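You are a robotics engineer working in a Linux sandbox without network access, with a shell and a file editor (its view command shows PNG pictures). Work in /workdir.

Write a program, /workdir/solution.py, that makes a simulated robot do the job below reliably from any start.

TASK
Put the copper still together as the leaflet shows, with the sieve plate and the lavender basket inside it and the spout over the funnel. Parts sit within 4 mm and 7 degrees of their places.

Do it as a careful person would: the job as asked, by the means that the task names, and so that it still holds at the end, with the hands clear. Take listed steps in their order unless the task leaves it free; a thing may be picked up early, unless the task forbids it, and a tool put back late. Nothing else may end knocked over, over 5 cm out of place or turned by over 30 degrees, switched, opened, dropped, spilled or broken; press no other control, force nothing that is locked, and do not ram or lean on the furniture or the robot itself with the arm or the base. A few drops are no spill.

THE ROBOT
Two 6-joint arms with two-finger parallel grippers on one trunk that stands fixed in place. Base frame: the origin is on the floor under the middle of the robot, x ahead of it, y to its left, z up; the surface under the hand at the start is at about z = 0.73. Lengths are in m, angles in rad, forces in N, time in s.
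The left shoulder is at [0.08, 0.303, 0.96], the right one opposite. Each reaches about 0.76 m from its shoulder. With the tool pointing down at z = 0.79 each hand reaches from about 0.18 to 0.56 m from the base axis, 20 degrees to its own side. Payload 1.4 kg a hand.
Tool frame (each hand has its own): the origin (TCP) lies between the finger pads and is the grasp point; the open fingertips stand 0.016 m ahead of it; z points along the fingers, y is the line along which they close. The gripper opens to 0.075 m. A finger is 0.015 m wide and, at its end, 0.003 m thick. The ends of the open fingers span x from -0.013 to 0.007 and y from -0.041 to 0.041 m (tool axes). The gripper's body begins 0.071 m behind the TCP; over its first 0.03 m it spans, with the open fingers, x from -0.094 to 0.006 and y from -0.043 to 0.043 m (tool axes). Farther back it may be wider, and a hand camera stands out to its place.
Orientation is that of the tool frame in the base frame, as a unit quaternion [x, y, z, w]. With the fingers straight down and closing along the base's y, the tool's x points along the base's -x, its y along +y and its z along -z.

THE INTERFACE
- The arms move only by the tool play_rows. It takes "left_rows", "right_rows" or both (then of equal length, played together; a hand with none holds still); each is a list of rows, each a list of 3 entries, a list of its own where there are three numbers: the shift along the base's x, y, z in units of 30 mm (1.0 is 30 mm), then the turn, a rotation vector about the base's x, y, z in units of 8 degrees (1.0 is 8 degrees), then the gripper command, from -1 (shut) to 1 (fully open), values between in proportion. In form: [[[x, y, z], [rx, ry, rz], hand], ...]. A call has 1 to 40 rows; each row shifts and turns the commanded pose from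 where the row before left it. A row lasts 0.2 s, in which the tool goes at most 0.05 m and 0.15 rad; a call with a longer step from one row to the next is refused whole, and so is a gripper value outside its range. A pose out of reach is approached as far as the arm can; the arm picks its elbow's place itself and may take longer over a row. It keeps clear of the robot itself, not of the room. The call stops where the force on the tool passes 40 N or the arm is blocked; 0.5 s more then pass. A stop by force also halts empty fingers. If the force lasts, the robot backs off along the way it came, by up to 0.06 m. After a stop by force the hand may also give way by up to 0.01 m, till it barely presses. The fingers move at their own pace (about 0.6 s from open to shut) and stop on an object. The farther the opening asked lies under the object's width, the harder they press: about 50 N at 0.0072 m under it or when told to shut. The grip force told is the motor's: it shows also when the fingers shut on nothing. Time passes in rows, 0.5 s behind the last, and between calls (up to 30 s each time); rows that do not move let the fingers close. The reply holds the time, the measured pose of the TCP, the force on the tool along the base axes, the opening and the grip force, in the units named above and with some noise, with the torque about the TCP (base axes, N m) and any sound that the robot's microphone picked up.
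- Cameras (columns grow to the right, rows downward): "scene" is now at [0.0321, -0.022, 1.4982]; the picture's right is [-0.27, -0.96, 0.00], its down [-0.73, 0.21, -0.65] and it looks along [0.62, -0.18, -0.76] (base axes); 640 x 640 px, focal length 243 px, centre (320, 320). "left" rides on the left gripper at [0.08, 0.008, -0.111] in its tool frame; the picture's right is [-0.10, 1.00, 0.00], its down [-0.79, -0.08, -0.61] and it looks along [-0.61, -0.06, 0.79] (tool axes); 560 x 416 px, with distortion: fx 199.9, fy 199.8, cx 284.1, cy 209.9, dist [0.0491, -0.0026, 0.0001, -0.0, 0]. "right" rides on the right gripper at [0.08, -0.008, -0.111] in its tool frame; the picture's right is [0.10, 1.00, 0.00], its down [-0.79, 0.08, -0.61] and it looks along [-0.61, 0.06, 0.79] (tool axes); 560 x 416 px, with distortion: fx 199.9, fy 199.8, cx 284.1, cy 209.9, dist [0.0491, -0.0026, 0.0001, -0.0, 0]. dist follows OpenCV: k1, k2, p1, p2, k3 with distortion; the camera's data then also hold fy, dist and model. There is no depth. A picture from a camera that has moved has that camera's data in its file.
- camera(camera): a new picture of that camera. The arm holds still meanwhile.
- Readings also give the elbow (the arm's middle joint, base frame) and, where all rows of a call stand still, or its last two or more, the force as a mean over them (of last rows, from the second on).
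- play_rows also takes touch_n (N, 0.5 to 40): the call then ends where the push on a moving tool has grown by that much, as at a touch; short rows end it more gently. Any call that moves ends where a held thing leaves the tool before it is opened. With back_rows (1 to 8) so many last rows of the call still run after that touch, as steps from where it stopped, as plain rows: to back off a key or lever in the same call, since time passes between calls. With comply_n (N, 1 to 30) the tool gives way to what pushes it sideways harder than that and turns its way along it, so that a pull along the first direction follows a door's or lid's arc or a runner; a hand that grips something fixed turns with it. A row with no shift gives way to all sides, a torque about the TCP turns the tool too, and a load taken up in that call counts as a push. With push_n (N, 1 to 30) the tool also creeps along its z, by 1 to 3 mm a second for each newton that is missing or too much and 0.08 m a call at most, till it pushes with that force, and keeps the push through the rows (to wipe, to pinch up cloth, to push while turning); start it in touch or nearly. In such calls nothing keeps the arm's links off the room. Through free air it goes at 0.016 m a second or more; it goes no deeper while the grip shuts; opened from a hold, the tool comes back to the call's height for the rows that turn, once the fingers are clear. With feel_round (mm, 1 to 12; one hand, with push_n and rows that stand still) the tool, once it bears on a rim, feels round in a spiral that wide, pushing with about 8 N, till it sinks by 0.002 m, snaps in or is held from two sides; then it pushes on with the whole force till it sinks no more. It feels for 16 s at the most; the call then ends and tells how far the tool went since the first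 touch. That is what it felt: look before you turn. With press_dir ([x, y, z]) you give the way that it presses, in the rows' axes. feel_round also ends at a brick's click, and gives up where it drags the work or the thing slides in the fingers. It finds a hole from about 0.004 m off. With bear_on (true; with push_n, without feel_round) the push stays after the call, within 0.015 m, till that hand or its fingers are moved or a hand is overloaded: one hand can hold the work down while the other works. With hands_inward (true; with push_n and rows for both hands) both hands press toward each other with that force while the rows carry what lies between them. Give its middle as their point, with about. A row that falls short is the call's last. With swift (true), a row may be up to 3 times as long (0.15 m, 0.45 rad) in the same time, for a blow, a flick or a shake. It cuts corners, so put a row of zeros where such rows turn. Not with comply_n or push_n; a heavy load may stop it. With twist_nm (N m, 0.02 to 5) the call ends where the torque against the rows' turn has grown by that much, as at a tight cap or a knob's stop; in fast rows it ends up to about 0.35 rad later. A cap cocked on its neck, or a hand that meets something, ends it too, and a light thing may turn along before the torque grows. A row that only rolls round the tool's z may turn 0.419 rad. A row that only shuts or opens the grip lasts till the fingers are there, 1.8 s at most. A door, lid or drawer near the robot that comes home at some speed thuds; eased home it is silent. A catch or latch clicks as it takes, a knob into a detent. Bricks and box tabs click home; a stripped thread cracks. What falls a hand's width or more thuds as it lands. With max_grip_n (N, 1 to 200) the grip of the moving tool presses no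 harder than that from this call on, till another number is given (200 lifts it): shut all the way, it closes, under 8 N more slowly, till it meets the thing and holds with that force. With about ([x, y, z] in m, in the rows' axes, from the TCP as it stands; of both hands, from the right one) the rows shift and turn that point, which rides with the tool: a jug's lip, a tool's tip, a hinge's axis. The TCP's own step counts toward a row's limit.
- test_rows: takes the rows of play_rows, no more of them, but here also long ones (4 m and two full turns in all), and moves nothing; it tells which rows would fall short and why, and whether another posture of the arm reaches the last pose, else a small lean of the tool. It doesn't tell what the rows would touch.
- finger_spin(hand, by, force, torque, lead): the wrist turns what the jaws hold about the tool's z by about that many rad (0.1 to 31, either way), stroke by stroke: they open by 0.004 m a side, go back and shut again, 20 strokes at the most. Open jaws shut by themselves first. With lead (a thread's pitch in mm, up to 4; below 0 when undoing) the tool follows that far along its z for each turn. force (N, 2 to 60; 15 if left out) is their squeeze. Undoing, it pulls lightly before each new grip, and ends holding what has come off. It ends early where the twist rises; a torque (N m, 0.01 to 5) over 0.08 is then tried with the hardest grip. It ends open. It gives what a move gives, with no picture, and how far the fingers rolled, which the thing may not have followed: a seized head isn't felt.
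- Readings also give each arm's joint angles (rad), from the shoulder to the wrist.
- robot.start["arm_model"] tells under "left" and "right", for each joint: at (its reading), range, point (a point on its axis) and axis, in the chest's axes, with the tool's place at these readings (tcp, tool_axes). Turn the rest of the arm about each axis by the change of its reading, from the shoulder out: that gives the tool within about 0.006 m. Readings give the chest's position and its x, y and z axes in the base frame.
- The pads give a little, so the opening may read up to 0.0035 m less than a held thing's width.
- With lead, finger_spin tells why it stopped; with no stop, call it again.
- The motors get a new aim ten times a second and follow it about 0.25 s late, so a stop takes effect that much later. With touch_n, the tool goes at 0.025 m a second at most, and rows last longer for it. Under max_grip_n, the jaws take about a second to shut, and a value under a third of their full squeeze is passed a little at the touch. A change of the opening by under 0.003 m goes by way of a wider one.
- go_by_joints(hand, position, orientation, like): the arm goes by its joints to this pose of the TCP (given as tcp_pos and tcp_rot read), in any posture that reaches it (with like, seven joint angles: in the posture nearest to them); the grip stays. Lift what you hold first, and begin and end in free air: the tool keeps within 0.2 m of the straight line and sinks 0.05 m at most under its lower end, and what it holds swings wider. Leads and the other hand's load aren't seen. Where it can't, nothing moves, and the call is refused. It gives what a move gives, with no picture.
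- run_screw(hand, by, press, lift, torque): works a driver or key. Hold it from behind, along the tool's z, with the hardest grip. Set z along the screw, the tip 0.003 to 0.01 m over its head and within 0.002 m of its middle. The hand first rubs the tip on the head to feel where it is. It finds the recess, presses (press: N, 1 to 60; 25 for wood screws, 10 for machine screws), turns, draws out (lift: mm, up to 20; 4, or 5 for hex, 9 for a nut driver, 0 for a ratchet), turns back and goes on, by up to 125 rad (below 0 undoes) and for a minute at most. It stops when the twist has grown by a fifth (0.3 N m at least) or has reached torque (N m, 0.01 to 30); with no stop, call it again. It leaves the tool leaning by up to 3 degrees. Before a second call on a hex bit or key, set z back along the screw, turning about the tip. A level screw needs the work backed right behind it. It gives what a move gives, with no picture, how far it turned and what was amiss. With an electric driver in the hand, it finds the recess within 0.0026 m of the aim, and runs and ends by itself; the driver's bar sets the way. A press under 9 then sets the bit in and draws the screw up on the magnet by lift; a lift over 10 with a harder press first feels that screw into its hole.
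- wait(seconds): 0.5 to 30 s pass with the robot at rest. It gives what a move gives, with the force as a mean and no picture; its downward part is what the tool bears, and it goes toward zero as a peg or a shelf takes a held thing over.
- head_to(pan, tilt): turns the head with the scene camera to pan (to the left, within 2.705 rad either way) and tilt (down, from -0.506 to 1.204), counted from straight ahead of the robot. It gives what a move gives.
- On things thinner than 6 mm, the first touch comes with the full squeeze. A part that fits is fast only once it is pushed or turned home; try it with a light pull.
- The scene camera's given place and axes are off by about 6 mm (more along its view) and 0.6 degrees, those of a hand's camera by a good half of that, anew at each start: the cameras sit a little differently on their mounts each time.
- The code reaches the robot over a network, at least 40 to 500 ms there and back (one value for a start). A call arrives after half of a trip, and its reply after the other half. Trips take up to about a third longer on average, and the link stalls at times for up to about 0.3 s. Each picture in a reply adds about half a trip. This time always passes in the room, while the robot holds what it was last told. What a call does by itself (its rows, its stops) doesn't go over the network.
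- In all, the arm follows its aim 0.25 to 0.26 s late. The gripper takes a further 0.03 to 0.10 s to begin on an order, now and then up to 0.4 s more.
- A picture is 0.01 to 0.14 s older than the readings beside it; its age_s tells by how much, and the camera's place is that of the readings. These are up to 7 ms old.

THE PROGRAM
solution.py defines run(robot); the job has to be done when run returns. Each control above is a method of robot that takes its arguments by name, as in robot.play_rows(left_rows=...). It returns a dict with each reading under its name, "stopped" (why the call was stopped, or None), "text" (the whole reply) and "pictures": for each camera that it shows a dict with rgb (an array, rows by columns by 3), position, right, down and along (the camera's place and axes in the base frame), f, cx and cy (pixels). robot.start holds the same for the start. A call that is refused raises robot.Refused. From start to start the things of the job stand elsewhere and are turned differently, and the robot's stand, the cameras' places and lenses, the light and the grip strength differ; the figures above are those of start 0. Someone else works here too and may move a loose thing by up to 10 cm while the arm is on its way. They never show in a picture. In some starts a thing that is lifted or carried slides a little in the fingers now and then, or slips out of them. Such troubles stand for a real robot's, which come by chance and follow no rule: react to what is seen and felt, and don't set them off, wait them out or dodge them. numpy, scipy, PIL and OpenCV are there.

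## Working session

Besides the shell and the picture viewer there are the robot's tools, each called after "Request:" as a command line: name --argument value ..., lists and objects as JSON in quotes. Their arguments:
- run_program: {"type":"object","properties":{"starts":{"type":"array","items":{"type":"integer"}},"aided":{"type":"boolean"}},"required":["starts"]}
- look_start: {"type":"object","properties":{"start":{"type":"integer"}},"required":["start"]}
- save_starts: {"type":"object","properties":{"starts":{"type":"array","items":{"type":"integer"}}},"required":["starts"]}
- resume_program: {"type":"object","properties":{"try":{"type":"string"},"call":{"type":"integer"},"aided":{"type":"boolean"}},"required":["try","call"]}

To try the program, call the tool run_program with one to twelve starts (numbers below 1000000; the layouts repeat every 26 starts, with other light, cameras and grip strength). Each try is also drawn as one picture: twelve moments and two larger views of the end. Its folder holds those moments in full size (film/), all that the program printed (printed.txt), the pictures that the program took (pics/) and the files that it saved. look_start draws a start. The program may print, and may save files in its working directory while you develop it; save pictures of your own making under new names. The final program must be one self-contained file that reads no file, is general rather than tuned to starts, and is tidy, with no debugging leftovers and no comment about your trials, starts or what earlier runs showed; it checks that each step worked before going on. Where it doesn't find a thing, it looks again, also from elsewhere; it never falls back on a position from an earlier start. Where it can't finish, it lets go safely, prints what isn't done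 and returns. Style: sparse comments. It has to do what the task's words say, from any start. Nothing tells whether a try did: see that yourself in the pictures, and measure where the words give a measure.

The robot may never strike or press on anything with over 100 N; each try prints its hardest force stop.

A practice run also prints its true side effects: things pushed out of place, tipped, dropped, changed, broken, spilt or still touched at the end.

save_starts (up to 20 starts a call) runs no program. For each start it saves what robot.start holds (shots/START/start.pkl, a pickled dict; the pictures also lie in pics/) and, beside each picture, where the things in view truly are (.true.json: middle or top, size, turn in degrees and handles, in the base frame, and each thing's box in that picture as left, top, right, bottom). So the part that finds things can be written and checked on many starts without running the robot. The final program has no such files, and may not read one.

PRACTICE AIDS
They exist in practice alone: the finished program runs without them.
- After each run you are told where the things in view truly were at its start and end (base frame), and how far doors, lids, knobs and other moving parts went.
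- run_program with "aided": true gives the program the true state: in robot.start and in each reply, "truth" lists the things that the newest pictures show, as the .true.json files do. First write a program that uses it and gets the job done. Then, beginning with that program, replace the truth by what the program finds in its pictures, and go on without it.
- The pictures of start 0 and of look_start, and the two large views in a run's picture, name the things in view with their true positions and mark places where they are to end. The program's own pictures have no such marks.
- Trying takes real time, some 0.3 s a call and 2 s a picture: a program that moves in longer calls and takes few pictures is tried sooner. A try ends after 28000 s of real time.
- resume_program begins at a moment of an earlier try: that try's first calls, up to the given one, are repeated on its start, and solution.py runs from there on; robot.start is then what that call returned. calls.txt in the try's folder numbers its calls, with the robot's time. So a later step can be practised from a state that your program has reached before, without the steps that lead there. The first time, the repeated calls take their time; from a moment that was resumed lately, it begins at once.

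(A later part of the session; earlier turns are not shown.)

```bash
kill 6292; cd /workdir; cat src/a_geom.py src/b_arm.py
```

```text
"""Assembles the copper still: model-based vision, self-calibration, regrasp planning and guarded insertion."""
import collections
import functools
import itertools

import cv2
import numpy as np
from scipy.sparse.csgraph import dijkstra
from scipy.spatial import ConvexHull

cv2.setNumThreads(1)
MM, DEG = 1e-3, np.pi / 180
X, Y, Z = np.eye(3)
TABLE = 0.73
norm = np.linalg.norm


# ---------------------------------------------------------------- geometry

def rot(vector):
    return cv2.Rodrigues(np.asarray(vector, float))[0]


def rotvec(R):
    axis = np.array([R[2, 1] - R[1, 2], R[0, 2] - R[2, 0], R[1, 0] - R[0, 1]]) / 2
    sine, cosine = norm(axis), (R[0, 0] + R[1, 1] + R[2, 2] - 1) / 2
    if sine < 1e-6:
        return axis if cosine > 0 else cv2.Rodrigues(np.ascontiguousarray(R[:3, :3]))[0].ravel()
    return axis * np.arctan2(sine, cosine) / sine


def turns(axis, angles):
    """Rotation matrices about the x, y or z axis (0, 1, 2) for an array of angles."""
    c, s = np.cos(angles), np.sin(angles)
    i, j = (axis + 1) % 3, (axis + 2) % 3
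    R = np.zeros(np.shape(angles) + (3, 3))
    R[..., axis, axis], R[..., i, i], R[..., j, j], R[..., i, j], R[..., j, i] = 1, c, c, -s, s
    return R


def frame(p=(0, 0, 0), R=np.eye(3)):
    T = np.zeros(np.broadcast_shapes(np.shape(p)[:-1], np.shape(R)[:-2]) + (4, 4))
    T[..., :3, :3], T[..., :3, 3], T[..., 3, 3] = R, p, 1
    return T


def flat(x, y, z, yaw=0.0):
    return frame((x, y, z), turns(2, yaw))


def inv(T):
    R = np.swapaxes(T[..., :3, :3], -1, -2)
    return frame(-(R @ T[..., :3, 3:])[..., 0], R)


def apply(T, points):
    return points @ np.swapaxes(T[..., :3, :3], -1, -2) + (T[..., None, :3, 3] if T.ndim > 2 else T[:3, 3])


def shifted(T, by):
    return frame(T[..., :3, 3] + by, T[..., :3, :3])


def nudged(T, twist):
    return frame(T[:3, 3] + twist[:3], rot(twist[3:]) @ T[:3, :3])


def difference(A, B):
    return np.r_[A[:3, 3] - B[:3, 3], rotvec(A[:3, :3] @ B[:3, :3].T)]


def unit(v):
    return v / (norm(v, axis=-1, keepdims=True) + 1e-12)


def cross(a, b):
    return a[..., [1, 2, 0]] * b[..., [2, 0, 1]] - a[..., [2, 0, 1]] * b[..., [1, 2, 0]]


def dot(a, b):
    return np.einsum('...i,...i->...', a, b)


def skew(v):
    return np.array([[0, -v[2], v[1]], [v[2], 0, -v[0]], [-v[1], v[0], 0]])


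def lever(p):
    """Turns a twist about the point p into a twist about the origin."""
    A = np.eye(6)
    A[:3, 3:] = skew(p)
    return A


def aligning(a, b):
    """The smallest rotation that takes the direction a to b."""
    axis = cross(a, b)
    if norm(axis) < 1e-9:
        return np.eye(3) if a @ b > 0 else rot(np.pi * unit(cross(a, a[[1, 2, 0]] + 0.1 * X)))
    return rot(unit(axis) * np.arctan2(norm(axis), a @ b))


def tilt_of(T):
    return np.arccos(np.clip(T[..., 2, 2], -1, 1))


def yaw_of(T):
    return np.arctan2(T[..., 1, 0] - T[..., 0, 1], T[..., 0, 0] + T[..., 1, 1])


def wrap(angle, period=2 * np.pi):
    return (angle + period / 2) % period - period / 2


def spread(lengths, step):
    """Evenly spaced samples on several curves: the curve of each sample and its fraction along it."""
    counts = np.ceil(np.asarray(lengths) / step).astype(int)
    which = np.repeat(np.arange(len(counts)), counts)
    return which, (np.arange(len(which)) - (np.cumsum(counts) - counts)[which] + 0.5) / counts[which]


def segment_distance(points, a, b):
    """Distances from points (..., n, 3) to segments (..., m, 3), as (..., n, m)."""
    d, p = (b - a)[..., None, :, :], points[..., None, :] - a[..., None, :, :]
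    t = np.clip(dot(p, d) / (dot(d, d) + 1e-12), 0, 1)
    return norm(p - t[..., None] * d, axis=-1)


ANY, COPPER, BRASS, BLUE, PURPLE, BLACK, WHITE, STEEL, PINE, WALNUT, GREY, GREEN = range(12)


def edge_rows(point, tangent, side, lift, near, far, tag):
    """Edge samples: place, direction, the side facing away from colour `near`, a way off the surface, colours."""
    rows = np.empty((len(point), 15))
    rows[:, :3], rows[:, 3:6], rows[:, 6:9], rows[:, 9:12] = point, tangent, side, lift
    rows[:, 12], rows[:, 13], rows[:, 14] = near, far, tag
    return rows


class Lathe:
    """A solid of revolution. Profile in mm, from the bottom outwards and up; a third entry changes the colour."""

    def __init__(self, profile, at=(0, 0, 0), vague=()):
        self.at, self.vague = np.array(at) * MM, list(vague)
        self.rz = np.array([p[:2] for p in profile], float) * MM
        self.colour = np.array(list(itertools.accumulate(profile[:-1], lambda c, p: p[2] if p[2:] else c, initial=0))[1:])
        self.length = norm(np.diff(self.rz, axis=0), axis=1)
        self.along = np.diff(self.rz, axis=0) / self.length[:, None]
        self.normal = self.along[:, ::-1] * (1, -1)
        self.offset = dot(self.normal, self.rz[:-1])

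    @staticmethod
    def swept(rz, phi):
        return np.stack([rz[:, 0] * np.cos(phi), rz[:, 0] * np.sin(phi), rz[:, 1]], 1)

    def edges(self, eye, step):
        eye = eye - self.at
        rho, phi0 = np.hypot(*eye[:2]) + 1e-9, np.arctan2(eye[1], eye[0])
        cosine = (self.offset - self.normal[:, 1] * eye[2]) / (self.normal[:, 0] * rho + 1e-12)
        k, t = spread(self.length * (abs(cosine) < 1) * (self.length > 0.4 * step), step)
        phi = phi0 + np.r_[np.arccos(cosine[k]), -np.arccos(cosine[k])]
        k, t = np.tile(k, 2), np.tile(t, 2)
        out = self.swept(self.normal[k], phi)
        flanks = edge_rows(self.swept(self.rz[k] + self.along[k] * (t * self.length[k])[:, None], phi) + self.at,
                           self.swept(self.along[k], phi), out, out, self.colour[k], ANY, k + t)
        radii = self.rz[1:-1, 0].copy()
        radii[[v - 1 for v in self.vague]] = 0
        k, t = spread(2 * np.pi * radii, step)
        phi = phi0 + 2 * np.pi * t
        point = self.swept(self.rz[k + 1], phi)
        n0, n1 = self.swept(self.normal[k], phi), self.swept(self.normal[k + 1], phi)
        front0, front1 = dot(n0, eye - point) > 0, dot(n1, eye - point) > 0
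        c0, c1 = self.colour[k], self.colour[k + 1]
        both = front0 & front1
        keep = (both & ((dot(n0, n1) < 0.6) | (c0 != c1))) | (
            (front0 != front1) & (dot(self.normal[k], self.along[k + 1]) < 0))
        side = np.where(both[:, None], self.swept(self.along[k] + self.along[k + 1], phi), n0 + n1)
        rims = edge_rows(point + self.at, np.stack([-np.sin(phi), np.cos(phi), 0 * phi], 1), side, unit(n0 + n1),
                         np.where(front0, c0, c1), np.where(both, c1, ANY), k + 1)
        return np.vstack([flanks, rims[keep]])

    def hides(self, eye, points):
        o, d = eye - self.at, points - eye
        nr, nz = self.normal.T
        c, dz = self.offset - nz * o[2], nz * d[:, 2:]
        dd, od, oo = dot(d[:, :2], d[:, :2])[:, None], (d[:, :2] @ o[:2])[:, None], o[:2] @ o[:2]
        a, b = nr ** 2 * dd - dz ** 2 + 1e-18, nr ** 2 * od + dz * c
        disc = c * c * dd + 2 * c * dz * od + dz * dz * oo - nr ** 2 * (oo * dd - od * od)
        root = abs(nr) * np.sqrt(np.maximum(disc, 0))
        t = np.array([-b - root, -b + root]) / a
        r = np.sqrt(np.maximum(oo + t * (2 * od + t * dd), 0)) - self.rz[:-1, 0]
        z = o[2] + t * d[:, 2:] - self.rz[:-1, 1]
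        s = r * self.along[:, 0] + z * self.along[:, 1]
        return ((t > 0) & (t < 1) & (s >= 0) & (s <= self.length) & (abs(r * nr + z * nz) < 1e-6)).any((0, 2))

    def cloud(self, step):
        k, t = spread(self.length, step)
        rz = np.vstack([self.rz[k] + self.along[k] * (t * self.length[k])[:, None], self.rz[1:-1]])
        k, t = spread(2 * np.pi * rz[:, 0], step)
        return self.swept(rz[k], 2 * np.pi * t) + self.at


class Hull:
    """A convex solid from its corners in mm."""

    def __init__(self, corners, colour, crease=0.6):
        self.corners, self.colour, self.crease = np.array(corners, float) * MM, colour, crease
        hull = ConvexHull(self.corners)
        self.triangles, planes = hull.simplices, hull.equations
        self.planes = planes[np.unique(planes.round(6), axis=0, return_index=True)[1]]
        pairs = [(f, g) for f, near in enumerate(hull.neighbors) for g in near
                 if f < g and planes[f, :3] @ planes[g, :3] < 0.99999]
        self.ends = np.array([np.intersect1d(*hull.simplices[[f, g]]) for f, g in pairs])
        self.faces = planes[np.array(pairs), :3]

    def edges(self, eye, step):
        a, b = self.corners[self.ends.T]
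        front = dot(self.faces, (eye - a)[:, None]) > 0
        both = front.all(1)
        keep = np.where(both, dot(self.faces[:, 0], self.faces[:, 1]) < self.crease, front.any(1))
        k, t = spread(norm(b - a, axis=1) * keep, step)
        out = unit(self.faces.sum(1))[k]
        side = np.where(both[k, None], (self.faces[:, 1] - self.faces[:, 0])[k], out)
        return edge_rows(a[k] + (b - a)[k] * t[:, None], unit(b - a)[k], side, out, self.colour,
                         np.where(both[k], self.colour, ANY), k + t)

    def hides(self, eye, points):
        rate = (points - eye) @ self.planes[:, :3].T
        t = -(self.planes[:, :3] @ eye + self.planes[:, 3]) / (rate + 1e-15)
        return np.where(rate < 0, t, 0).max(1, initial=0) < np.where(rate >= 0, t, 1).min(1, initial=1)

    def distance(self, points):
        return (points @ self.planes[:, :3].T + self.planes[:, 3]).max(-1)

    def cloud(self, step):
        points = []
        for a, b, c in self.corners[self.triangles]:
            a, b, c = max([(a, b, c), (b, c, a), (c, a, b)], key=lambda t: -norm(t[1] - t[2]))
            for s in np.linspace(0, 1, int(max(norm(b - a), norm(c - a)) / step) + 2):
                points.append(np.linspace(a + s * (b - a), a + s * (c - a), int(s * norm(b - c) / step) + 2))
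        return np.vstack(points)


def box(x, y, z, colour):
    return Hull(list(itertools.product(x, y, z)), colour)


class Tube:
    """A round tube along a path in mm."""

    def __init__(self, path, radius, colour):
        self.path, self.radius, self.colour = np.array(path, float) * MM, radius * MM, colour

    def samples(self, step):
        d = np.diff(self.path, axis=0)
        k, t = spread(norm(d, axis=1), step)
        return self.path[k] + d[k] * t[:, None], unit(d)[k], k + t

    def edges(self, eye, step):
        centre, tangent, tag = self.samples(step)
        out = unit(cross(tangent, eye - centre))
        return np.vstack([edge_rows(centre + s * self.radius * out, tangent, s * out, s * out, self.colour, ANY, tag)
                          for s in (1, -1)])

    def hides(self, eye, points):
        centres = self.samples(0.7 * self.radius)[0]
        return segment_distance(centres, np.broadcast_to(eye, points.shape), points).min(0) < self.radius

    def cloud(self, step):
        centre, tangent, _ = self.samples(step)
        u = unit(cross(tangent, Y + 0.01 * X))
        v = cross(tangent, u)
        return np.vstack([centre + self.radius * (np.cos(a) * u + np.sin(a) * v) for a in np.arange(8) * np.pi / 4])


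class Mark:
    """A closed outline on a level face, anticlockwise in mm: the rim of a hole or a label."""

    def __init__(self, outline, z, inside, outside):
        self.path = np.array([(*p, z) for p in list(outline) + [outline[0]]], float) * MM
        self.colour, self.outside = inside, outside

    def edges(self, eye, step):
        d = np.diff(self.path, axis=0)
        run = np.r_[0, np.cumsum(norm(d, axis=1))]
        place = np.interp(spread(run[-1:], step)[1] * run[-1], run, np.arange(len(run)))
        k = place.astype(int)
        return edge_rows(self.path[k] + d[k] * (place - k)[:, None], unit(d)[k], cross(unit(d)[k], Z), Z,
                         self.colour, self.outside, place)

    def hides(self, eye, points):
        return np.zeros(len(points), bool)

    def cloud(self, step):
        return self.path


def circle(x, y, r):
    return [(x + r * np.cos(a), y + r * np.sin(a)) for a in np.arange(48) * np.pi / 24]


def rectangle(x, y, a, b):
    return [(x - a, y - b), (x + a, y - b), (x + a, y + b), (x - a, y + b)]


def thinned(points, step):
    return points[np.unique(np.floor(points / step).astype(int), axis=0, return_index=True)[1]]


class Shape:
    def __init__(self, *pieces, step=3 * MM):
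        self.pieces, clouds = pieces, [p.cloud(step) for p in pieces]
        self.cloud = thinned(np.vstack(clouds), 0.8 * step)
        self.centre = (self.cloud.min(0) + self.cloud.max(0)) / 2
        self.radius = norm(self.cloud - self.centre, axis=1).max() + step / 2
        self.girth = np.median(np.ptp(self.cloud, axis=0))
        hulls = [ConvexHull(np.vstack([c, c - 0.1 * MM * Z]) if isinstance(p, Mark) else c) for p, c in zip(pieces, clouds)]
        self.hulls, self.planes = [h.points[h.vertices] for h in hulls], [h.equations for h in hulls]
        self.colours = {int(c) for p in pieces for c in np.ravel(p.colour)}

    def distance(self, points):
        """Roughly how far points lie outside the convex pieces."""
        return np.min([(points @ planes[:, :3].T + planes[:, 3]).max(-1) for planes in self.planes], 0)

    def hides(self, eye, points):
        hidden = np.zeros(len(points), bool)
        near = np.flatnonzero(segment_distance(self.centre[None], np.broadcast_to(eye, points.shape), points)[0]
                              < self.radius)
        if len(near):
            hidden[near] = np.any([p.hides(eye, points[near]) for p in self.pieces], 0)
        return hidden

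    def edges(self, eye, step):
        parts = [p.edges(eye, step) for p in self.pieces]
        rows = np.vstack(parts)
        rows[:, 14] += 100 * np.repeat(np.arange(len(parts)), [len(p) for p in parts])
        return rows[~self.hides(eye, rows[:, :3] + 0.25 * MM * rows[:, 9:12])]


# ---------------------------------------------------------------- the arms

HANDS = {'left': 1, 'right': -1}
DOWN = np.diag([-1.0, 1.0, -1.0])
UPPER_ARM, FOREARM, WRIST, TOOL = 0.264, np.array([0.245, 0, 0.06]), 0.074, np.array([0.044, 0, 0.1663])
LOWEST = np.array([-2.5, -1.53, 0.035, -1.535, -1.535, -2.059])
HIGHEST = np.array([2.5, 2.05, 3.05, 1.535, 1.535, 2.059])
OPEN = 0.075


def other(hand):
    return 'left' if hand == 'right' else 'right'


def root(hand):
    return np.array([0.06, 0.3 * HANDS[hand], 0.96])


def chain(hand, q):
    """For joint angles (..., 6): a point on each joint's axis, the axes and the tool's pose."""
    swing = turns(2, q[..., 0])
    shoulder = root(hand) + 0.02 * swing[..., 0]
    elbow = shoulder + UPPER_ARM * (swing @ turns(1, q[..., 1]))[..., 2]
    pitch = elbow + swing @ turns(1, q[..., 1] + q[..., 2] - np.pi / 2) @ FOREARM
    link = swing @ turns(1, q[..., 1:4].sum(-1) - np.pi)
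    wrist = pitch - WRIST * link[..., 2]
    flange = link @ turns(0, q[..., 4])
    R = flange @ turns(2, q[..., 5]) @ DOWN
    points = np.stack([root(hand) + 0 * wrist, shoulder, elbow, pitch, wrist, wrist], -2)
    axes = np.stack([swing[..., 2], swing[..., 1], swing[..., 1], swing[..., 1], link[..., 0], flange[..., 2]], -2)
    return points, axes, frame(wrist + R @ TOOL, R)


def forward(hand, q):
    return chain(hand, q)[2]


def inverse(hand, T):
    """Joint angles for tool poses (..., 4, 4) and how far they are from the nearest limit (below 0: out of reach)."""
    wrist = T[..., :3, 3] - T[..., :3, :3] @ TOOL - root(hand)
    swing = np.arctan2(wrist[..., 1], wrist[..., 0])
    M = turns(2, -swing) @ T[..., :3, :3] @ DOWN
    pitch = np.arctan2(M[..., 0, 2], M[..., 2, 2])
    r = np.hypot(wrist[..., 0], wrist[..., 1]) - 0.02 + WRIST * np.sin(pitch)
    z = wrist[..., 2] + WRIST * np.cos(pitch)
    fore = norm(FOREARM)
    cosine = (r * r + z * z - UPPER_ARM ** 2 - fore ** 2) / (2 * UPPER_ARM * fore)
    bend = np.arccos(np.clip(cosine, -1, 1))
    shoulder = np.arctan2(r, z) - np.arctan2(fore * np.sin(bend), UPPER_ARM + fore * np.cos(bend))
    elbow = bend + np.arctan2(FOREARM[2], FOREARM[0])
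    q = np.stack([swing, shoulder, elbow, pitch + np.pi - shoulder - elbow,
                  -np.arcsin(np.clip(M[..., 1, 2], -1, 1)), np.arctan2(M[..., 1, 0], M[..., 1, 1])], -1)
    return q, np.minimum(np.minimum(q - LOWEST, HIGHEST - q).min(-1), (bend - 0.25) / 2)


def sag(hand, q):
    """Gravity's torque on joints 2 to 6, one column each."""
    points, axes, T = chain(hand, q)
    torque = dot(cross(points[4] + T[:3, :3] @ (0.01, 0, 0.06) - points, -Z), axes)
    for j, mass in enumerate((0.6, 0.5, 0.3)):
        torque[:j + 2] += mass * dot(cross(points[j + 1:j + 3].mean(0) - points, -Z), axes)[:j + 2]
    return np.diag(torque)[:, 1:]


def pointing(azimuth, lean):
    """The tool leaning away from straight down towards an azimuth, its fingers closing level."""
    return turns(2, azimuth) @ turns(1, -np.asarray(lean)) @ DOWN


def camera_mount(side):
    axes = np.array([[-0.0973 * side, 0.9953, 0], [-0.7877, -0.0769 * side, -0.6113], [-0.6084, -0.0597 * side, 0.7914]])
    u, _, v = np.linalg.svd(axes.T)
    return frame((0.080, 0.008 * side, -0.1113), u @ v)


MOUNT = {hand: camera_mount(side) for hand, side in HANDS.items()}
```

```bash
cd /workdir; cat src/c_shapes.py src/d_view.py
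```

```text
# ---------------------------------------------------------------- the kit (mm)

class Part:
    """A shape, where it belongs on its parent, how many ways round it fits (0: any) and where fingers can pinch it."""

    def __init__(self, parent, seat, ways, grips, *pieces):
        self.parent, self.seat, self.ways, self.shape = parent, np.array(seat) * MM, ways, Shape(*pieces)
        self.grips = [(np.array(a if np.ndim(a) else (0, 0, a)) * MM, np.array(b if np.ndim(b) else (0, 0, b)) * MM, w * MM)
                      for a, b, w in grips]


# A grip is a stretch of an axis and the width round it. The parts are listed in the leaflet's order.
PARTS = {
    'flask': Part('base', (97, 0, 10), 0, [(2, 27.5, 34), (38, 48, 17)],
                  Lathe([(0, 0, BLUE), (15.8, 0), (17, 1.3), (17, 27.7), (8.5, 38), (8.5, 48), (0, 48)])),
    'pillar': Part('base', (35, 0, 4), 4, [(35, 78, 18)], box((-9, 9), (-9, 9), (0, 78), PINE)),
    'burner': Part('base', (-85, 0, 16), 0, [(1, 17.5, 30)],
                   Lathe([(0, 0, BRASS), (14, 0), (15, 1), (15, 17.5), (12, 20.7), (7, 22), (7, 26), (2.8, 26, WHITE),
                          (2.8, 31), (0, 31)])),
    'funnel': Part('flask', (0, 0, 36), 0, [(21.6, 30, 34)],
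                   Lathe([(2.5, 0, WHITE), (4.3, 0), (4.3, 9.4), (17, 21.6), (17, 30), (15.2, 30), (15.2, 23),
                          (2.5, 10.9), (2.5, 0.01)])),
    'stove': Part('base', (-85, 0, 16), 0, [(26, 48, 58)],
                  Lathe([(26.5, 0, BLACK), (29, 0), (29, 48), (26.5, 48), (26.5, 0.01)])),
    'bucket': Part('pillar', (0, 0, 68), 1, [(32, 69, 56.6)],
                   Lathe([(0, 10, COPPER), (28.3, 10), (28.3, 68.7), (27.5, 70), (26.2, 70), (25.8, 68), (25.8, 12.5),
                          (0, 12.5)], vague=[6]),
                   box((-19, 19), (-19, 19), (0, 10), BRASS),
                   Tube([(28, 0, 20), (59.5, 0, 19), (62, 0, 16.5), (62, 0, 9)], 3, BRASS)),
    'boiler': Part('stove', (0, 0, 42), 0, [(56, 70, 42)],
                   Lathe([(0, 0, COPPER), (23.7, 0), (24.6, 1.9), (29.5, 5.6), (34.3, 13.1), (36.3, 24.1),
                          (36.6, 26.7, BRASS), (37.3, 28), (36.6, 29.3, COPPER), (34.8, 41.4), (27.4, 50.8), (21, 56),
                          (21, 70), (18.6, 70), (18.6, 56), (0, 56)], vague=[13, 14])),
    'coil': Part('bucket', (0, 0, 12.5), 0, [(65, 78, 18), (20, 42, 48)],
                 Lathe([(0, 0, COPPER), (23.6, 0), (24.9, 1.2), (24.9, 3), (24, 4), (24, 42), (18, 42), (18, 3), (4.3, 3),
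                        (4.3, 65), (9, 65), (9, 78), (6.6, 78), (5.2, 75), (5.2, 68), (0, 68)], vague=[4, 5, 6, 7, 8])),
    'sieve': Part('boiler', (0, 0, 53.5), 0, [(16.4, 26, 12)],
                  Lathe([(0, 0, STEEL), (17, 0), (17, 2), (2.4, 2, BRASS), (2.4, 16.4), (6, 16.4), (6, 25.5), (5, 26.5),
                         (0, 26.5)])),
    'column': Part('boiler', (0, 0, 62), 0, [(22, 52, 42)],
                   Lathe([(13, 0, COPPER), (16.8, 0), (16.8, 8), (21, 8), (21, 43.5, BRASS), (21.6, 45), (21.6, 47.3),
                          (21, 48.7, COPPER), (21, 52), (18.6, 52), (18.6, 25), (13, 25), (13, 0.01)], vague=[10, 11])),
    'basket': Part('column', (0, 0, 24), 0, [(28, 37.5, 12), (1, 16, 34.4)],
                   Lathe([(0, 0, ANY), (16, 0), (17.2, 1.1), (17.2, 16), (15.8, 15.8, PURPLE), (2.4, 15.2, ANY),
                          (2.4, 28, BRASS), (6, 28), (6, 37), (5, 38), (0, 38)], vague=[5])),
    'helmet': Part('column', (0, 0, 44), 0, [(46, 56, 18)],
                   Lathe([(0, 0, COPPER), (16.8, 0), (16.8, 8), (21, 8), (25.1, 12), (27.8, 19.7), (26.6, 28.1),
                          (20.3, 36.1), (11.8, 41.6), (9, 45.7), (9, 56), (6.6, 56), (5.2, 53), (5.2, 46), (0, 46)])),
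    'swan': Part('helmet', (60, 0, -9), 1, [((-60, 0, 76), (-60, 0, 91), 18), ((-20, 0, 85), (0, 0, 82.3), 8.8)],
                 Lathe([(0, 56, COPPER), (4, 56), (4, 65, BRASS), (9, 65), (9, 91), (4.2, 91), (4.2, 77.5),
                        (0, 77.5)], at=(-60, 0, 0), vague=[6]),
                 Lathe([(0, 0, COPPER), (4, 0), (4, 9.3, BRASS), (8, 9.3), (8, 16), (0, 16)], at=(60, 0, 0)),
                 Tube([(-52.2, 0, 72.4), (-35.9, 0, 81.8), (-18.5, 0, 84.9), (3.3, 0, 81.6), (22.7, 0, 71.8),
                       (41.1, 0, 55), (53.5, 0, 38.5), (59.3, 0, 25.7), (60, 0, 15)], 4.4, COPPER)),
    'thermometer': Part('swan', (-60, 0, 77.5), 0, [(21, 31, 26)],
                        Lathe([(0, 0, STEEL), (2.9, 0), (2.9, 21), (13, 21), (13, 31), (12.2, 31, WHITE), (0, 31)])),
}
SHAPES = {name: part.shape for name, part in PARTS.items()} | {
    'base': Shape(box((-145, 145), (-60, 60), (0, 16), WALNUT),
                  Lathe([(16.3, 16, BRASS), (25.3, 16), (25.3, 20), (23.7, 22), (16.3, 22), (16.3, 16.01)], at=(-85, 0, 0)),
                  Mark(circle(97, 0, 18), 16, WALNUT, WALNUT), Mark(rectangle(35, 0, 9.6, 9.6), 16, WALNUT, WALNUT),
                  Mark(rectangle(0, -47, 45, 6.5), 16, WHITE, WALNUT)),
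    'boiler board': Shape(box((-100, 100), (-145, 145), (0, 12), PINE)),
    'cooler board': Shape(box((-100, 100), (-145, 145), (0, 16), PINE),
                          Lathe([(0, 16, PINE), (9, 16), (9, 72), (0, 72)], at=(-60, 112, 0))),
    'leaflet': Shape(Hull([(x, y, z) for x in (-210, 210) for y, z in ((-96, 0), (-92, 0), (44, 264), (40, 265))], ANY),
                     step=4 * MM),
    'table': Shape(Hull([(x, y, z) for x, y in rectangle(0, 0, 350, 530) for z in (0, -0.1)], GREY), step=0.05),
}


# ---------------------------------------------------------------- the gripper (mm, tool axes)

def finger(side):
    sections = [(15, -2.6, 6.6, -0.3, 2.6), (-12, -26, 6.9, -0.2, 6.9), (-30.2, -42.3, 7.8, 1.2, 13.3),
                (-48, -65.7, 8, 2.7, 20.5), (-55, -88.5, 8.1, 2.6, 22.6), (-67, -89, 8.5, 3.5, 22)]
    hulls = [Hull([(x, side * y, s[0]) for s in pair for x in s[1:3] for y in s[3:]], BLACK, crease=-2)
             for pair in zip(sections, sections[1:])]
    for hull in hulls:
        z = hull.corners[hull.ends, 2]
        real = (z[:, 0] != z[:, 1]) | (z[:, 0] > 0)
        hull.ends, hull.faces = hull.ends[real], hull.faces[real]
    return Shape(*hulls)


FINGERS = {side: finger(side) for side in (1, -1)}
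PALM = Shape(box((-94, 8), (-60, 60), (-84, -67), BLACK), box((-94, 8), (-46, 46), (-101, -84), BLACK),
             box((-60, -20), (-40, 40), (-70, -60), BLACK),
             Lathe([(0, -200, BLACK), (32, -200), (32, -101), (0, -101)], at=(-44, 0, 0)), step=6 * MM)
CAMERAS = {hand: Shape(Hull(apply(mount, box((-14, 14), (-14, 14), (-27, -1), BLACK).corners) / MM, BLACK),
                       Tube([(-15, 0, -118), apply(mount, -0.015 * Z) / MM], 8, BLACK), step=6 * MM)
           for hand, mount in MOUNT.items()}
LIMB_RADIUS = 0.047
PLATFORM = Shape(box((-170, 168), (-445, 445), (810, 842), BLACK), step=0.05)


def limbs(hand, q):
    """Centres of the spheres that cover an arm from its upper arm to its wrist."""
    points, axes, _ = chain(hand, q)
    shoulder, elbow, pitch, wrist = (points[..., k, :] for k in (1, 2, 3, 4))
    return np.stack([shoulder + t * (elbow - shoulder) for t in (0.6, 0.8)]
                    + [elbow + t * (pitch - elbow) for t in np.linspace(0, 1, 6)]
                    + [wrist, wrist + 0.04 * axes[..., 4, :]], -2)


# ---------------------------------------------------------------- pictures

GLARE = 0.4  # pixels by which the bright side of an edge spreads over the dark one

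# Mean, spread and correlations of each material's log colour (R/G, G/B, G) relative to the table's.
MATERIALS = {
    COPPER: (0.54, 0.57, -0.73, 0.14, 0.18, 0.40, 0.85, -0.72, -0.59),
    BRASS: (0.21, 0.56, -0.34, 0.08, 0.22, 0.44, 0.83, -0.68, -0.49),
    BLUE: (-0.28, -0.33, -0.13, 0.08, 0.08, 0.22, 0.76, -0.34, 0),
    PURPLE: (0.19, -0.44, -0.67, 0.05, 0.08, 0.25, 0, 0, 0),
    BLACK: (0.01, -0.04, -1.3, 0.055, 0.07, 0.40, 0.69, 0, 0),
    WHITE: (0.02, 0, 0.24, 0.035, 0.04, 0.30, 0.6, 0, -0.3),
    STEEL: (0, -0.03, -0.08, 0.04, 0.05, 0.32, 0.75, 0, -0.2),
    PINE: (0.16, 0.19, -0.10, 0.046, 0.07, 0.22, 0.88, -0.47, -0.44),
    WALNUT: (0.13, 0.05, -0.45, 0.06, 0.06, 0.25, 0.86, -0.75, -0.65),
    GREY: (0, 0, 0, 0.038, 0.045, 0.16, 0.85, 0, 0),
    GREEN: (-0.38, 0.1, -0.5, 0.1, 0.06, 0.3, -0.3, 0.3, 0),
}
TINT_LOW, TINT_STEP, TINT_BINS = np.array([-1, -1, -3]), np.array([0.025, 0.025, 0.125]), np.array([88, 100, 36])


def tints(rgb):
    r, g, b = np.moveaxis(np.log(rgb + np.float32(6)), -1, 0)
    return np.stack([r - g, g - b, g], -1)


def likeness_table():
    """For each material and tint: how well the material explains it, next to the one that does so best."""
    grid = (np.indices(TINT_BINS).reshape(3, -1).T + 0.5) * TINT_STEP + TINT_LOW
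    density = np.full((len(MATERIALS) + 1, len(grid)), 0.02, np.float32)
    for colour, (*m, ab, al, bl) in MATERIALS.items():
        cov = np.array([[1, ab, al], [ab, 1, bl], [al, bl, 1]]) * np.outer(m[3:], m[3:])
        far = dot((grid - m[:3]) @ np.linalg.inv(cov), grid - m[:3])
        density[colour] = 0.07 * (1 + far / 5) ** -4 / np.sqrt(np.linalg.det(cov))
    density[ANY] = density.max(0)
    return density / (density + 0.1 * density[ANY]) * 1.1


LIKENESS = likeness_table()


class View:
    """One picture with its lens, and the camera pose that is believed for it."""

    def __init__(self, name, picture):
        self.name, self.rgb = name, np.ascontiguousarray(picture['rgb'][..., :3], np.uint8)
        u, _, v = np.linalg.svd(np.array([picture['right'], picture['down'], picture['along']], float).T)
        self.told = self.pose = frame(picture['position'], u @ v)
        self.f = np.array([picture['f'], picture.get('fy', picture['f'])], float)
        self.c = np.array([picture['cx'], picture['cy']], float)
        self.k = np.array(picture.get('dist', (0, 0)), float)[:2]
        self.size = np.array(self.rgb.shape[1::-1])
        self.q, self.width, self.seen, self.fixed, self.blockers, self.white = {}, {}, {}, [], [], None

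    def balance(self):
        """Takes the table's colour from the spots where it should be bare."""
        spots = np.mgrid[0.27:0.8:0.02, -0.5:0.3:0.02, TABLE:1].reshape(3, -1).T
        spots = spots[self.project(spots)[1]]
        spots = spots[~self.hidden(spots + MM * Z)]
        x, y = self.project(spots)[0].astype(int).T
        seen = tints(self.rgb[y, x] if len(spots) > 20 else self.rgb[::9, ::9].reshape(-1, 3))
        self.white = np.array([-0.04, -0.03, 4.9])
        for width in (2.5, 2, 1.5, 1, 1):
            weight = np.exp(-0.5 * norm((seen - self.white) / (0.04, 0.04, 0.25) / width, axis=1) ** 2) + 1e-12
            self.white = weight @ seen / weight.sum()

    def tint_bins(self, rgb):
        if self.white is None:
            self.balance()
        bins = ((tints(rgb) - self.white - TINT_LOW) / TINT_STEP).astype(int)
        return np.ravel_multi_index(np.moveaxis(bins, -1, 0), TINT_BINS, 'clip').astype(np.int32)

    def project(self, points):
        """Pixels of world points, and whether they lie in the picture."""
        p = (points - self.pose[:3, 3]) @ self.pose[:3, :3]
        x = p[..., :2] / np.maximum(p[..., 2:], 1e-3)
        r2 = np.minimum(dot(x, x), 4)[..., None]
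        pixels = x * (1 + r2 * (self.k[0] + r2 * self.k[1])) * self.f + self.c
        return pixels, (p[..., 2] > 0.02) & (pixels > 3).all(-1) & (pixels < self.size - 4).all(-1)

    def slope(self, points):
        """How the pixels of world points move with them, (n, 2, 3)."""
        p = (points - self.pose[:3, 3]) @ self.pose[:3, :3]
        x = p[:, :2] / p[:, 2:]
        r2 = dot(x, x)[:, None, None]
        lens = (1 + r2 * (self.k[0] + r2 * self.k[1])) * np.eye(2) \
            + 2 * (self.k[0] + 2 * r2 * self.k[1]) * x[:, :, None] * x[:, None]
        pinhole = np.concatenate([np.broadcast_to(np.eye(2), lens.shape), -x[:, :, None]], 2) / p[:, 2:, None]
        return self.f[:, None] * lens @ pinhole @ self.pose[:3, :3].T

    def may_show(self, shape, T):
        towards = apply(T, shape.centre) - self.pose[:3, 3]
        distance = norm(towards)
        if distance < 1.2 * shape.radius:
            return True
        off_axis = np.arccos(towards @ self.pose[:3, 2] / distance)
        return off_axis < 1.05 + np.arcsin(shape.radius / distance) and shape.radius * self.f[0] > 4 * distance

    def hidden(self, points, skip=None):
        hidden = np.zeros(len(points), bool)
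        for name, shape, T in self.blockers:
            if name != skip and len(points):
                back = inv(T)
                hidden |= shape.hides(apply(back, self.pose[:3, 3]), apply(back, points))
        return hidden


class Outline:
    """The edges of a shape as a view should show them, and the picture's edges found near them."""

    def __init__(self, view, shape, T, name=None, spacing=2.5, alone=False):
        eye = view.pose[:3, 3]
        self.view, self.range = view, norm(apply(T, shape.centre) - eye)
        step = max(spacing * self.range / view.f[0], shape.radius / 40)
        rows = shape.edges(apply(inv(T), eye), step)
        points = apply(T, rows[:, :3])
        keep = view.project(points)[1]
        if not alone:
            keep[keep] = ~view.hidden(points[keep] + 0.4 * MM * rows[keep, 9:12] @ T[:3, :3].T, name)
        rows, points = rows[keep], points[keep]
        slope = view.slope(points)
        tangent = (slope @ (rows[:, 3:6] @ T[:3, :3].T)[..., None])[..., 0]
        side = (slope @ (rows[:, 6:9] @ T[:3, :3].T)[..., None])[..., 0]
        normal = unit(tangent[:, ::-1] * (1, -1))
        self.normal = normal * np.where(dot(normal, side) < 0, -1, 1)[:, None]
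        self.rows, self.points, self.pixels = rows, points, view.project(points)[0]
        self.weight = np.minimum(norm(tangent, axis=1) * step / spacing, 1)
        pull = np.einsum('ni,nij->nj', self.normal, slope)
        self.jacobian = np.hstack([pull, cross(points, pull)])

    def __len__(self):
        return len(self.points)

    def search(self, reach, count=4):
        """Keeps the strongest edges across each sample within `reach` pixels, with their plausibility."""
        offsets = np.arange(-reach - 0.5, reach + 0.6, 0.5)
        at = (self.pixels[:, None] + self.normal[:, None] * offsets[:, None]).astype(np.float32)
        gx, gy = (cv2.remap(g, at, None, cv2.INTER_CUBIC) for g in gradients(self.view))
        nx, ny = self.normal.T[:, :, None, None].astype(np.float32)
        across, along = norm(gx * nx + gy * ny, axis=2), norm(gy * nx - gx * ny, axis=2)
        before, middle, after = across[:, :-2], across[:, 1:-1], across[:, 2:]
        strength = np.maximum(middle - 1.5 * along[:, 1:-1], 0) * (middle > before) * (middle >= after)
        best = np.argsort(-strength / (1 + abs(offsets[1:-1]) / reach), axis=1)[:, :count]
        before, middle, after, strength = (np.take_along_axis(a, best, 1) for a in (before, middle, after, strength))
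        self.found = offsets[1:-1][best] + 0.25 * np.clip((after - before) / (2 * middle - before - after + 1e-6), -2, 2)
        at = self.pixels[:, None] + self.normal[:, None] * self.found[..., None]
        near, far = (cv2.remap(self.view.rgb, (at + s * self.normal[:, None]).astype(np.float32), None,
                               cv2.INTER_LINEAR).astype(int) for s in (-1.5, 1.5))
        self.found += GLARE * (far - near).sum(2) / ((far + near).sum(2) + 3)
        self.trust = strength / (strength + 6)
        for rgb, colour in ((near, self.rows[:, 12:13]), (far, self.rows[:, 13:14])):
            self.trust *= 0.12 + 0.88 * LIKENESS[colour.astype(int), self.view.tint_bins(rgb)]
        return self

    def match(self, moved, blur):
        """For samples moved by so many pixels: how sure each has an edge, and how far on that edge lies."""
        miss = self.found - moved[:, None]
        share = self.trust * np.exp(-0.5 * (miss / np.reshape(blur, (-1, 1))) ** 2)
        total = share.sum(1)
        return self.weight * total / (total + 0.15), (share * miss).sum(1) / (total + 1e-9)

    def support(self, moved=0.0, blur=0.8):
        return self.match(moved + np.zeros(len(self)), blur)[0].sum() / (self.weight.sum() + 1e-9)


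@functools.lru_cache(6)
def gradients(view):
    image = view.rgb.astype(np.float32)
    image = cv2.GaussianBlur(image + 0.7 * (image - image.mean(2, keepdims=True)), (0, 0), 0.5)
    return cv2.Scharr(image, -1, 1, 0) / 32, cv2.Scharr(image, -1, 0, 1) / 32
```

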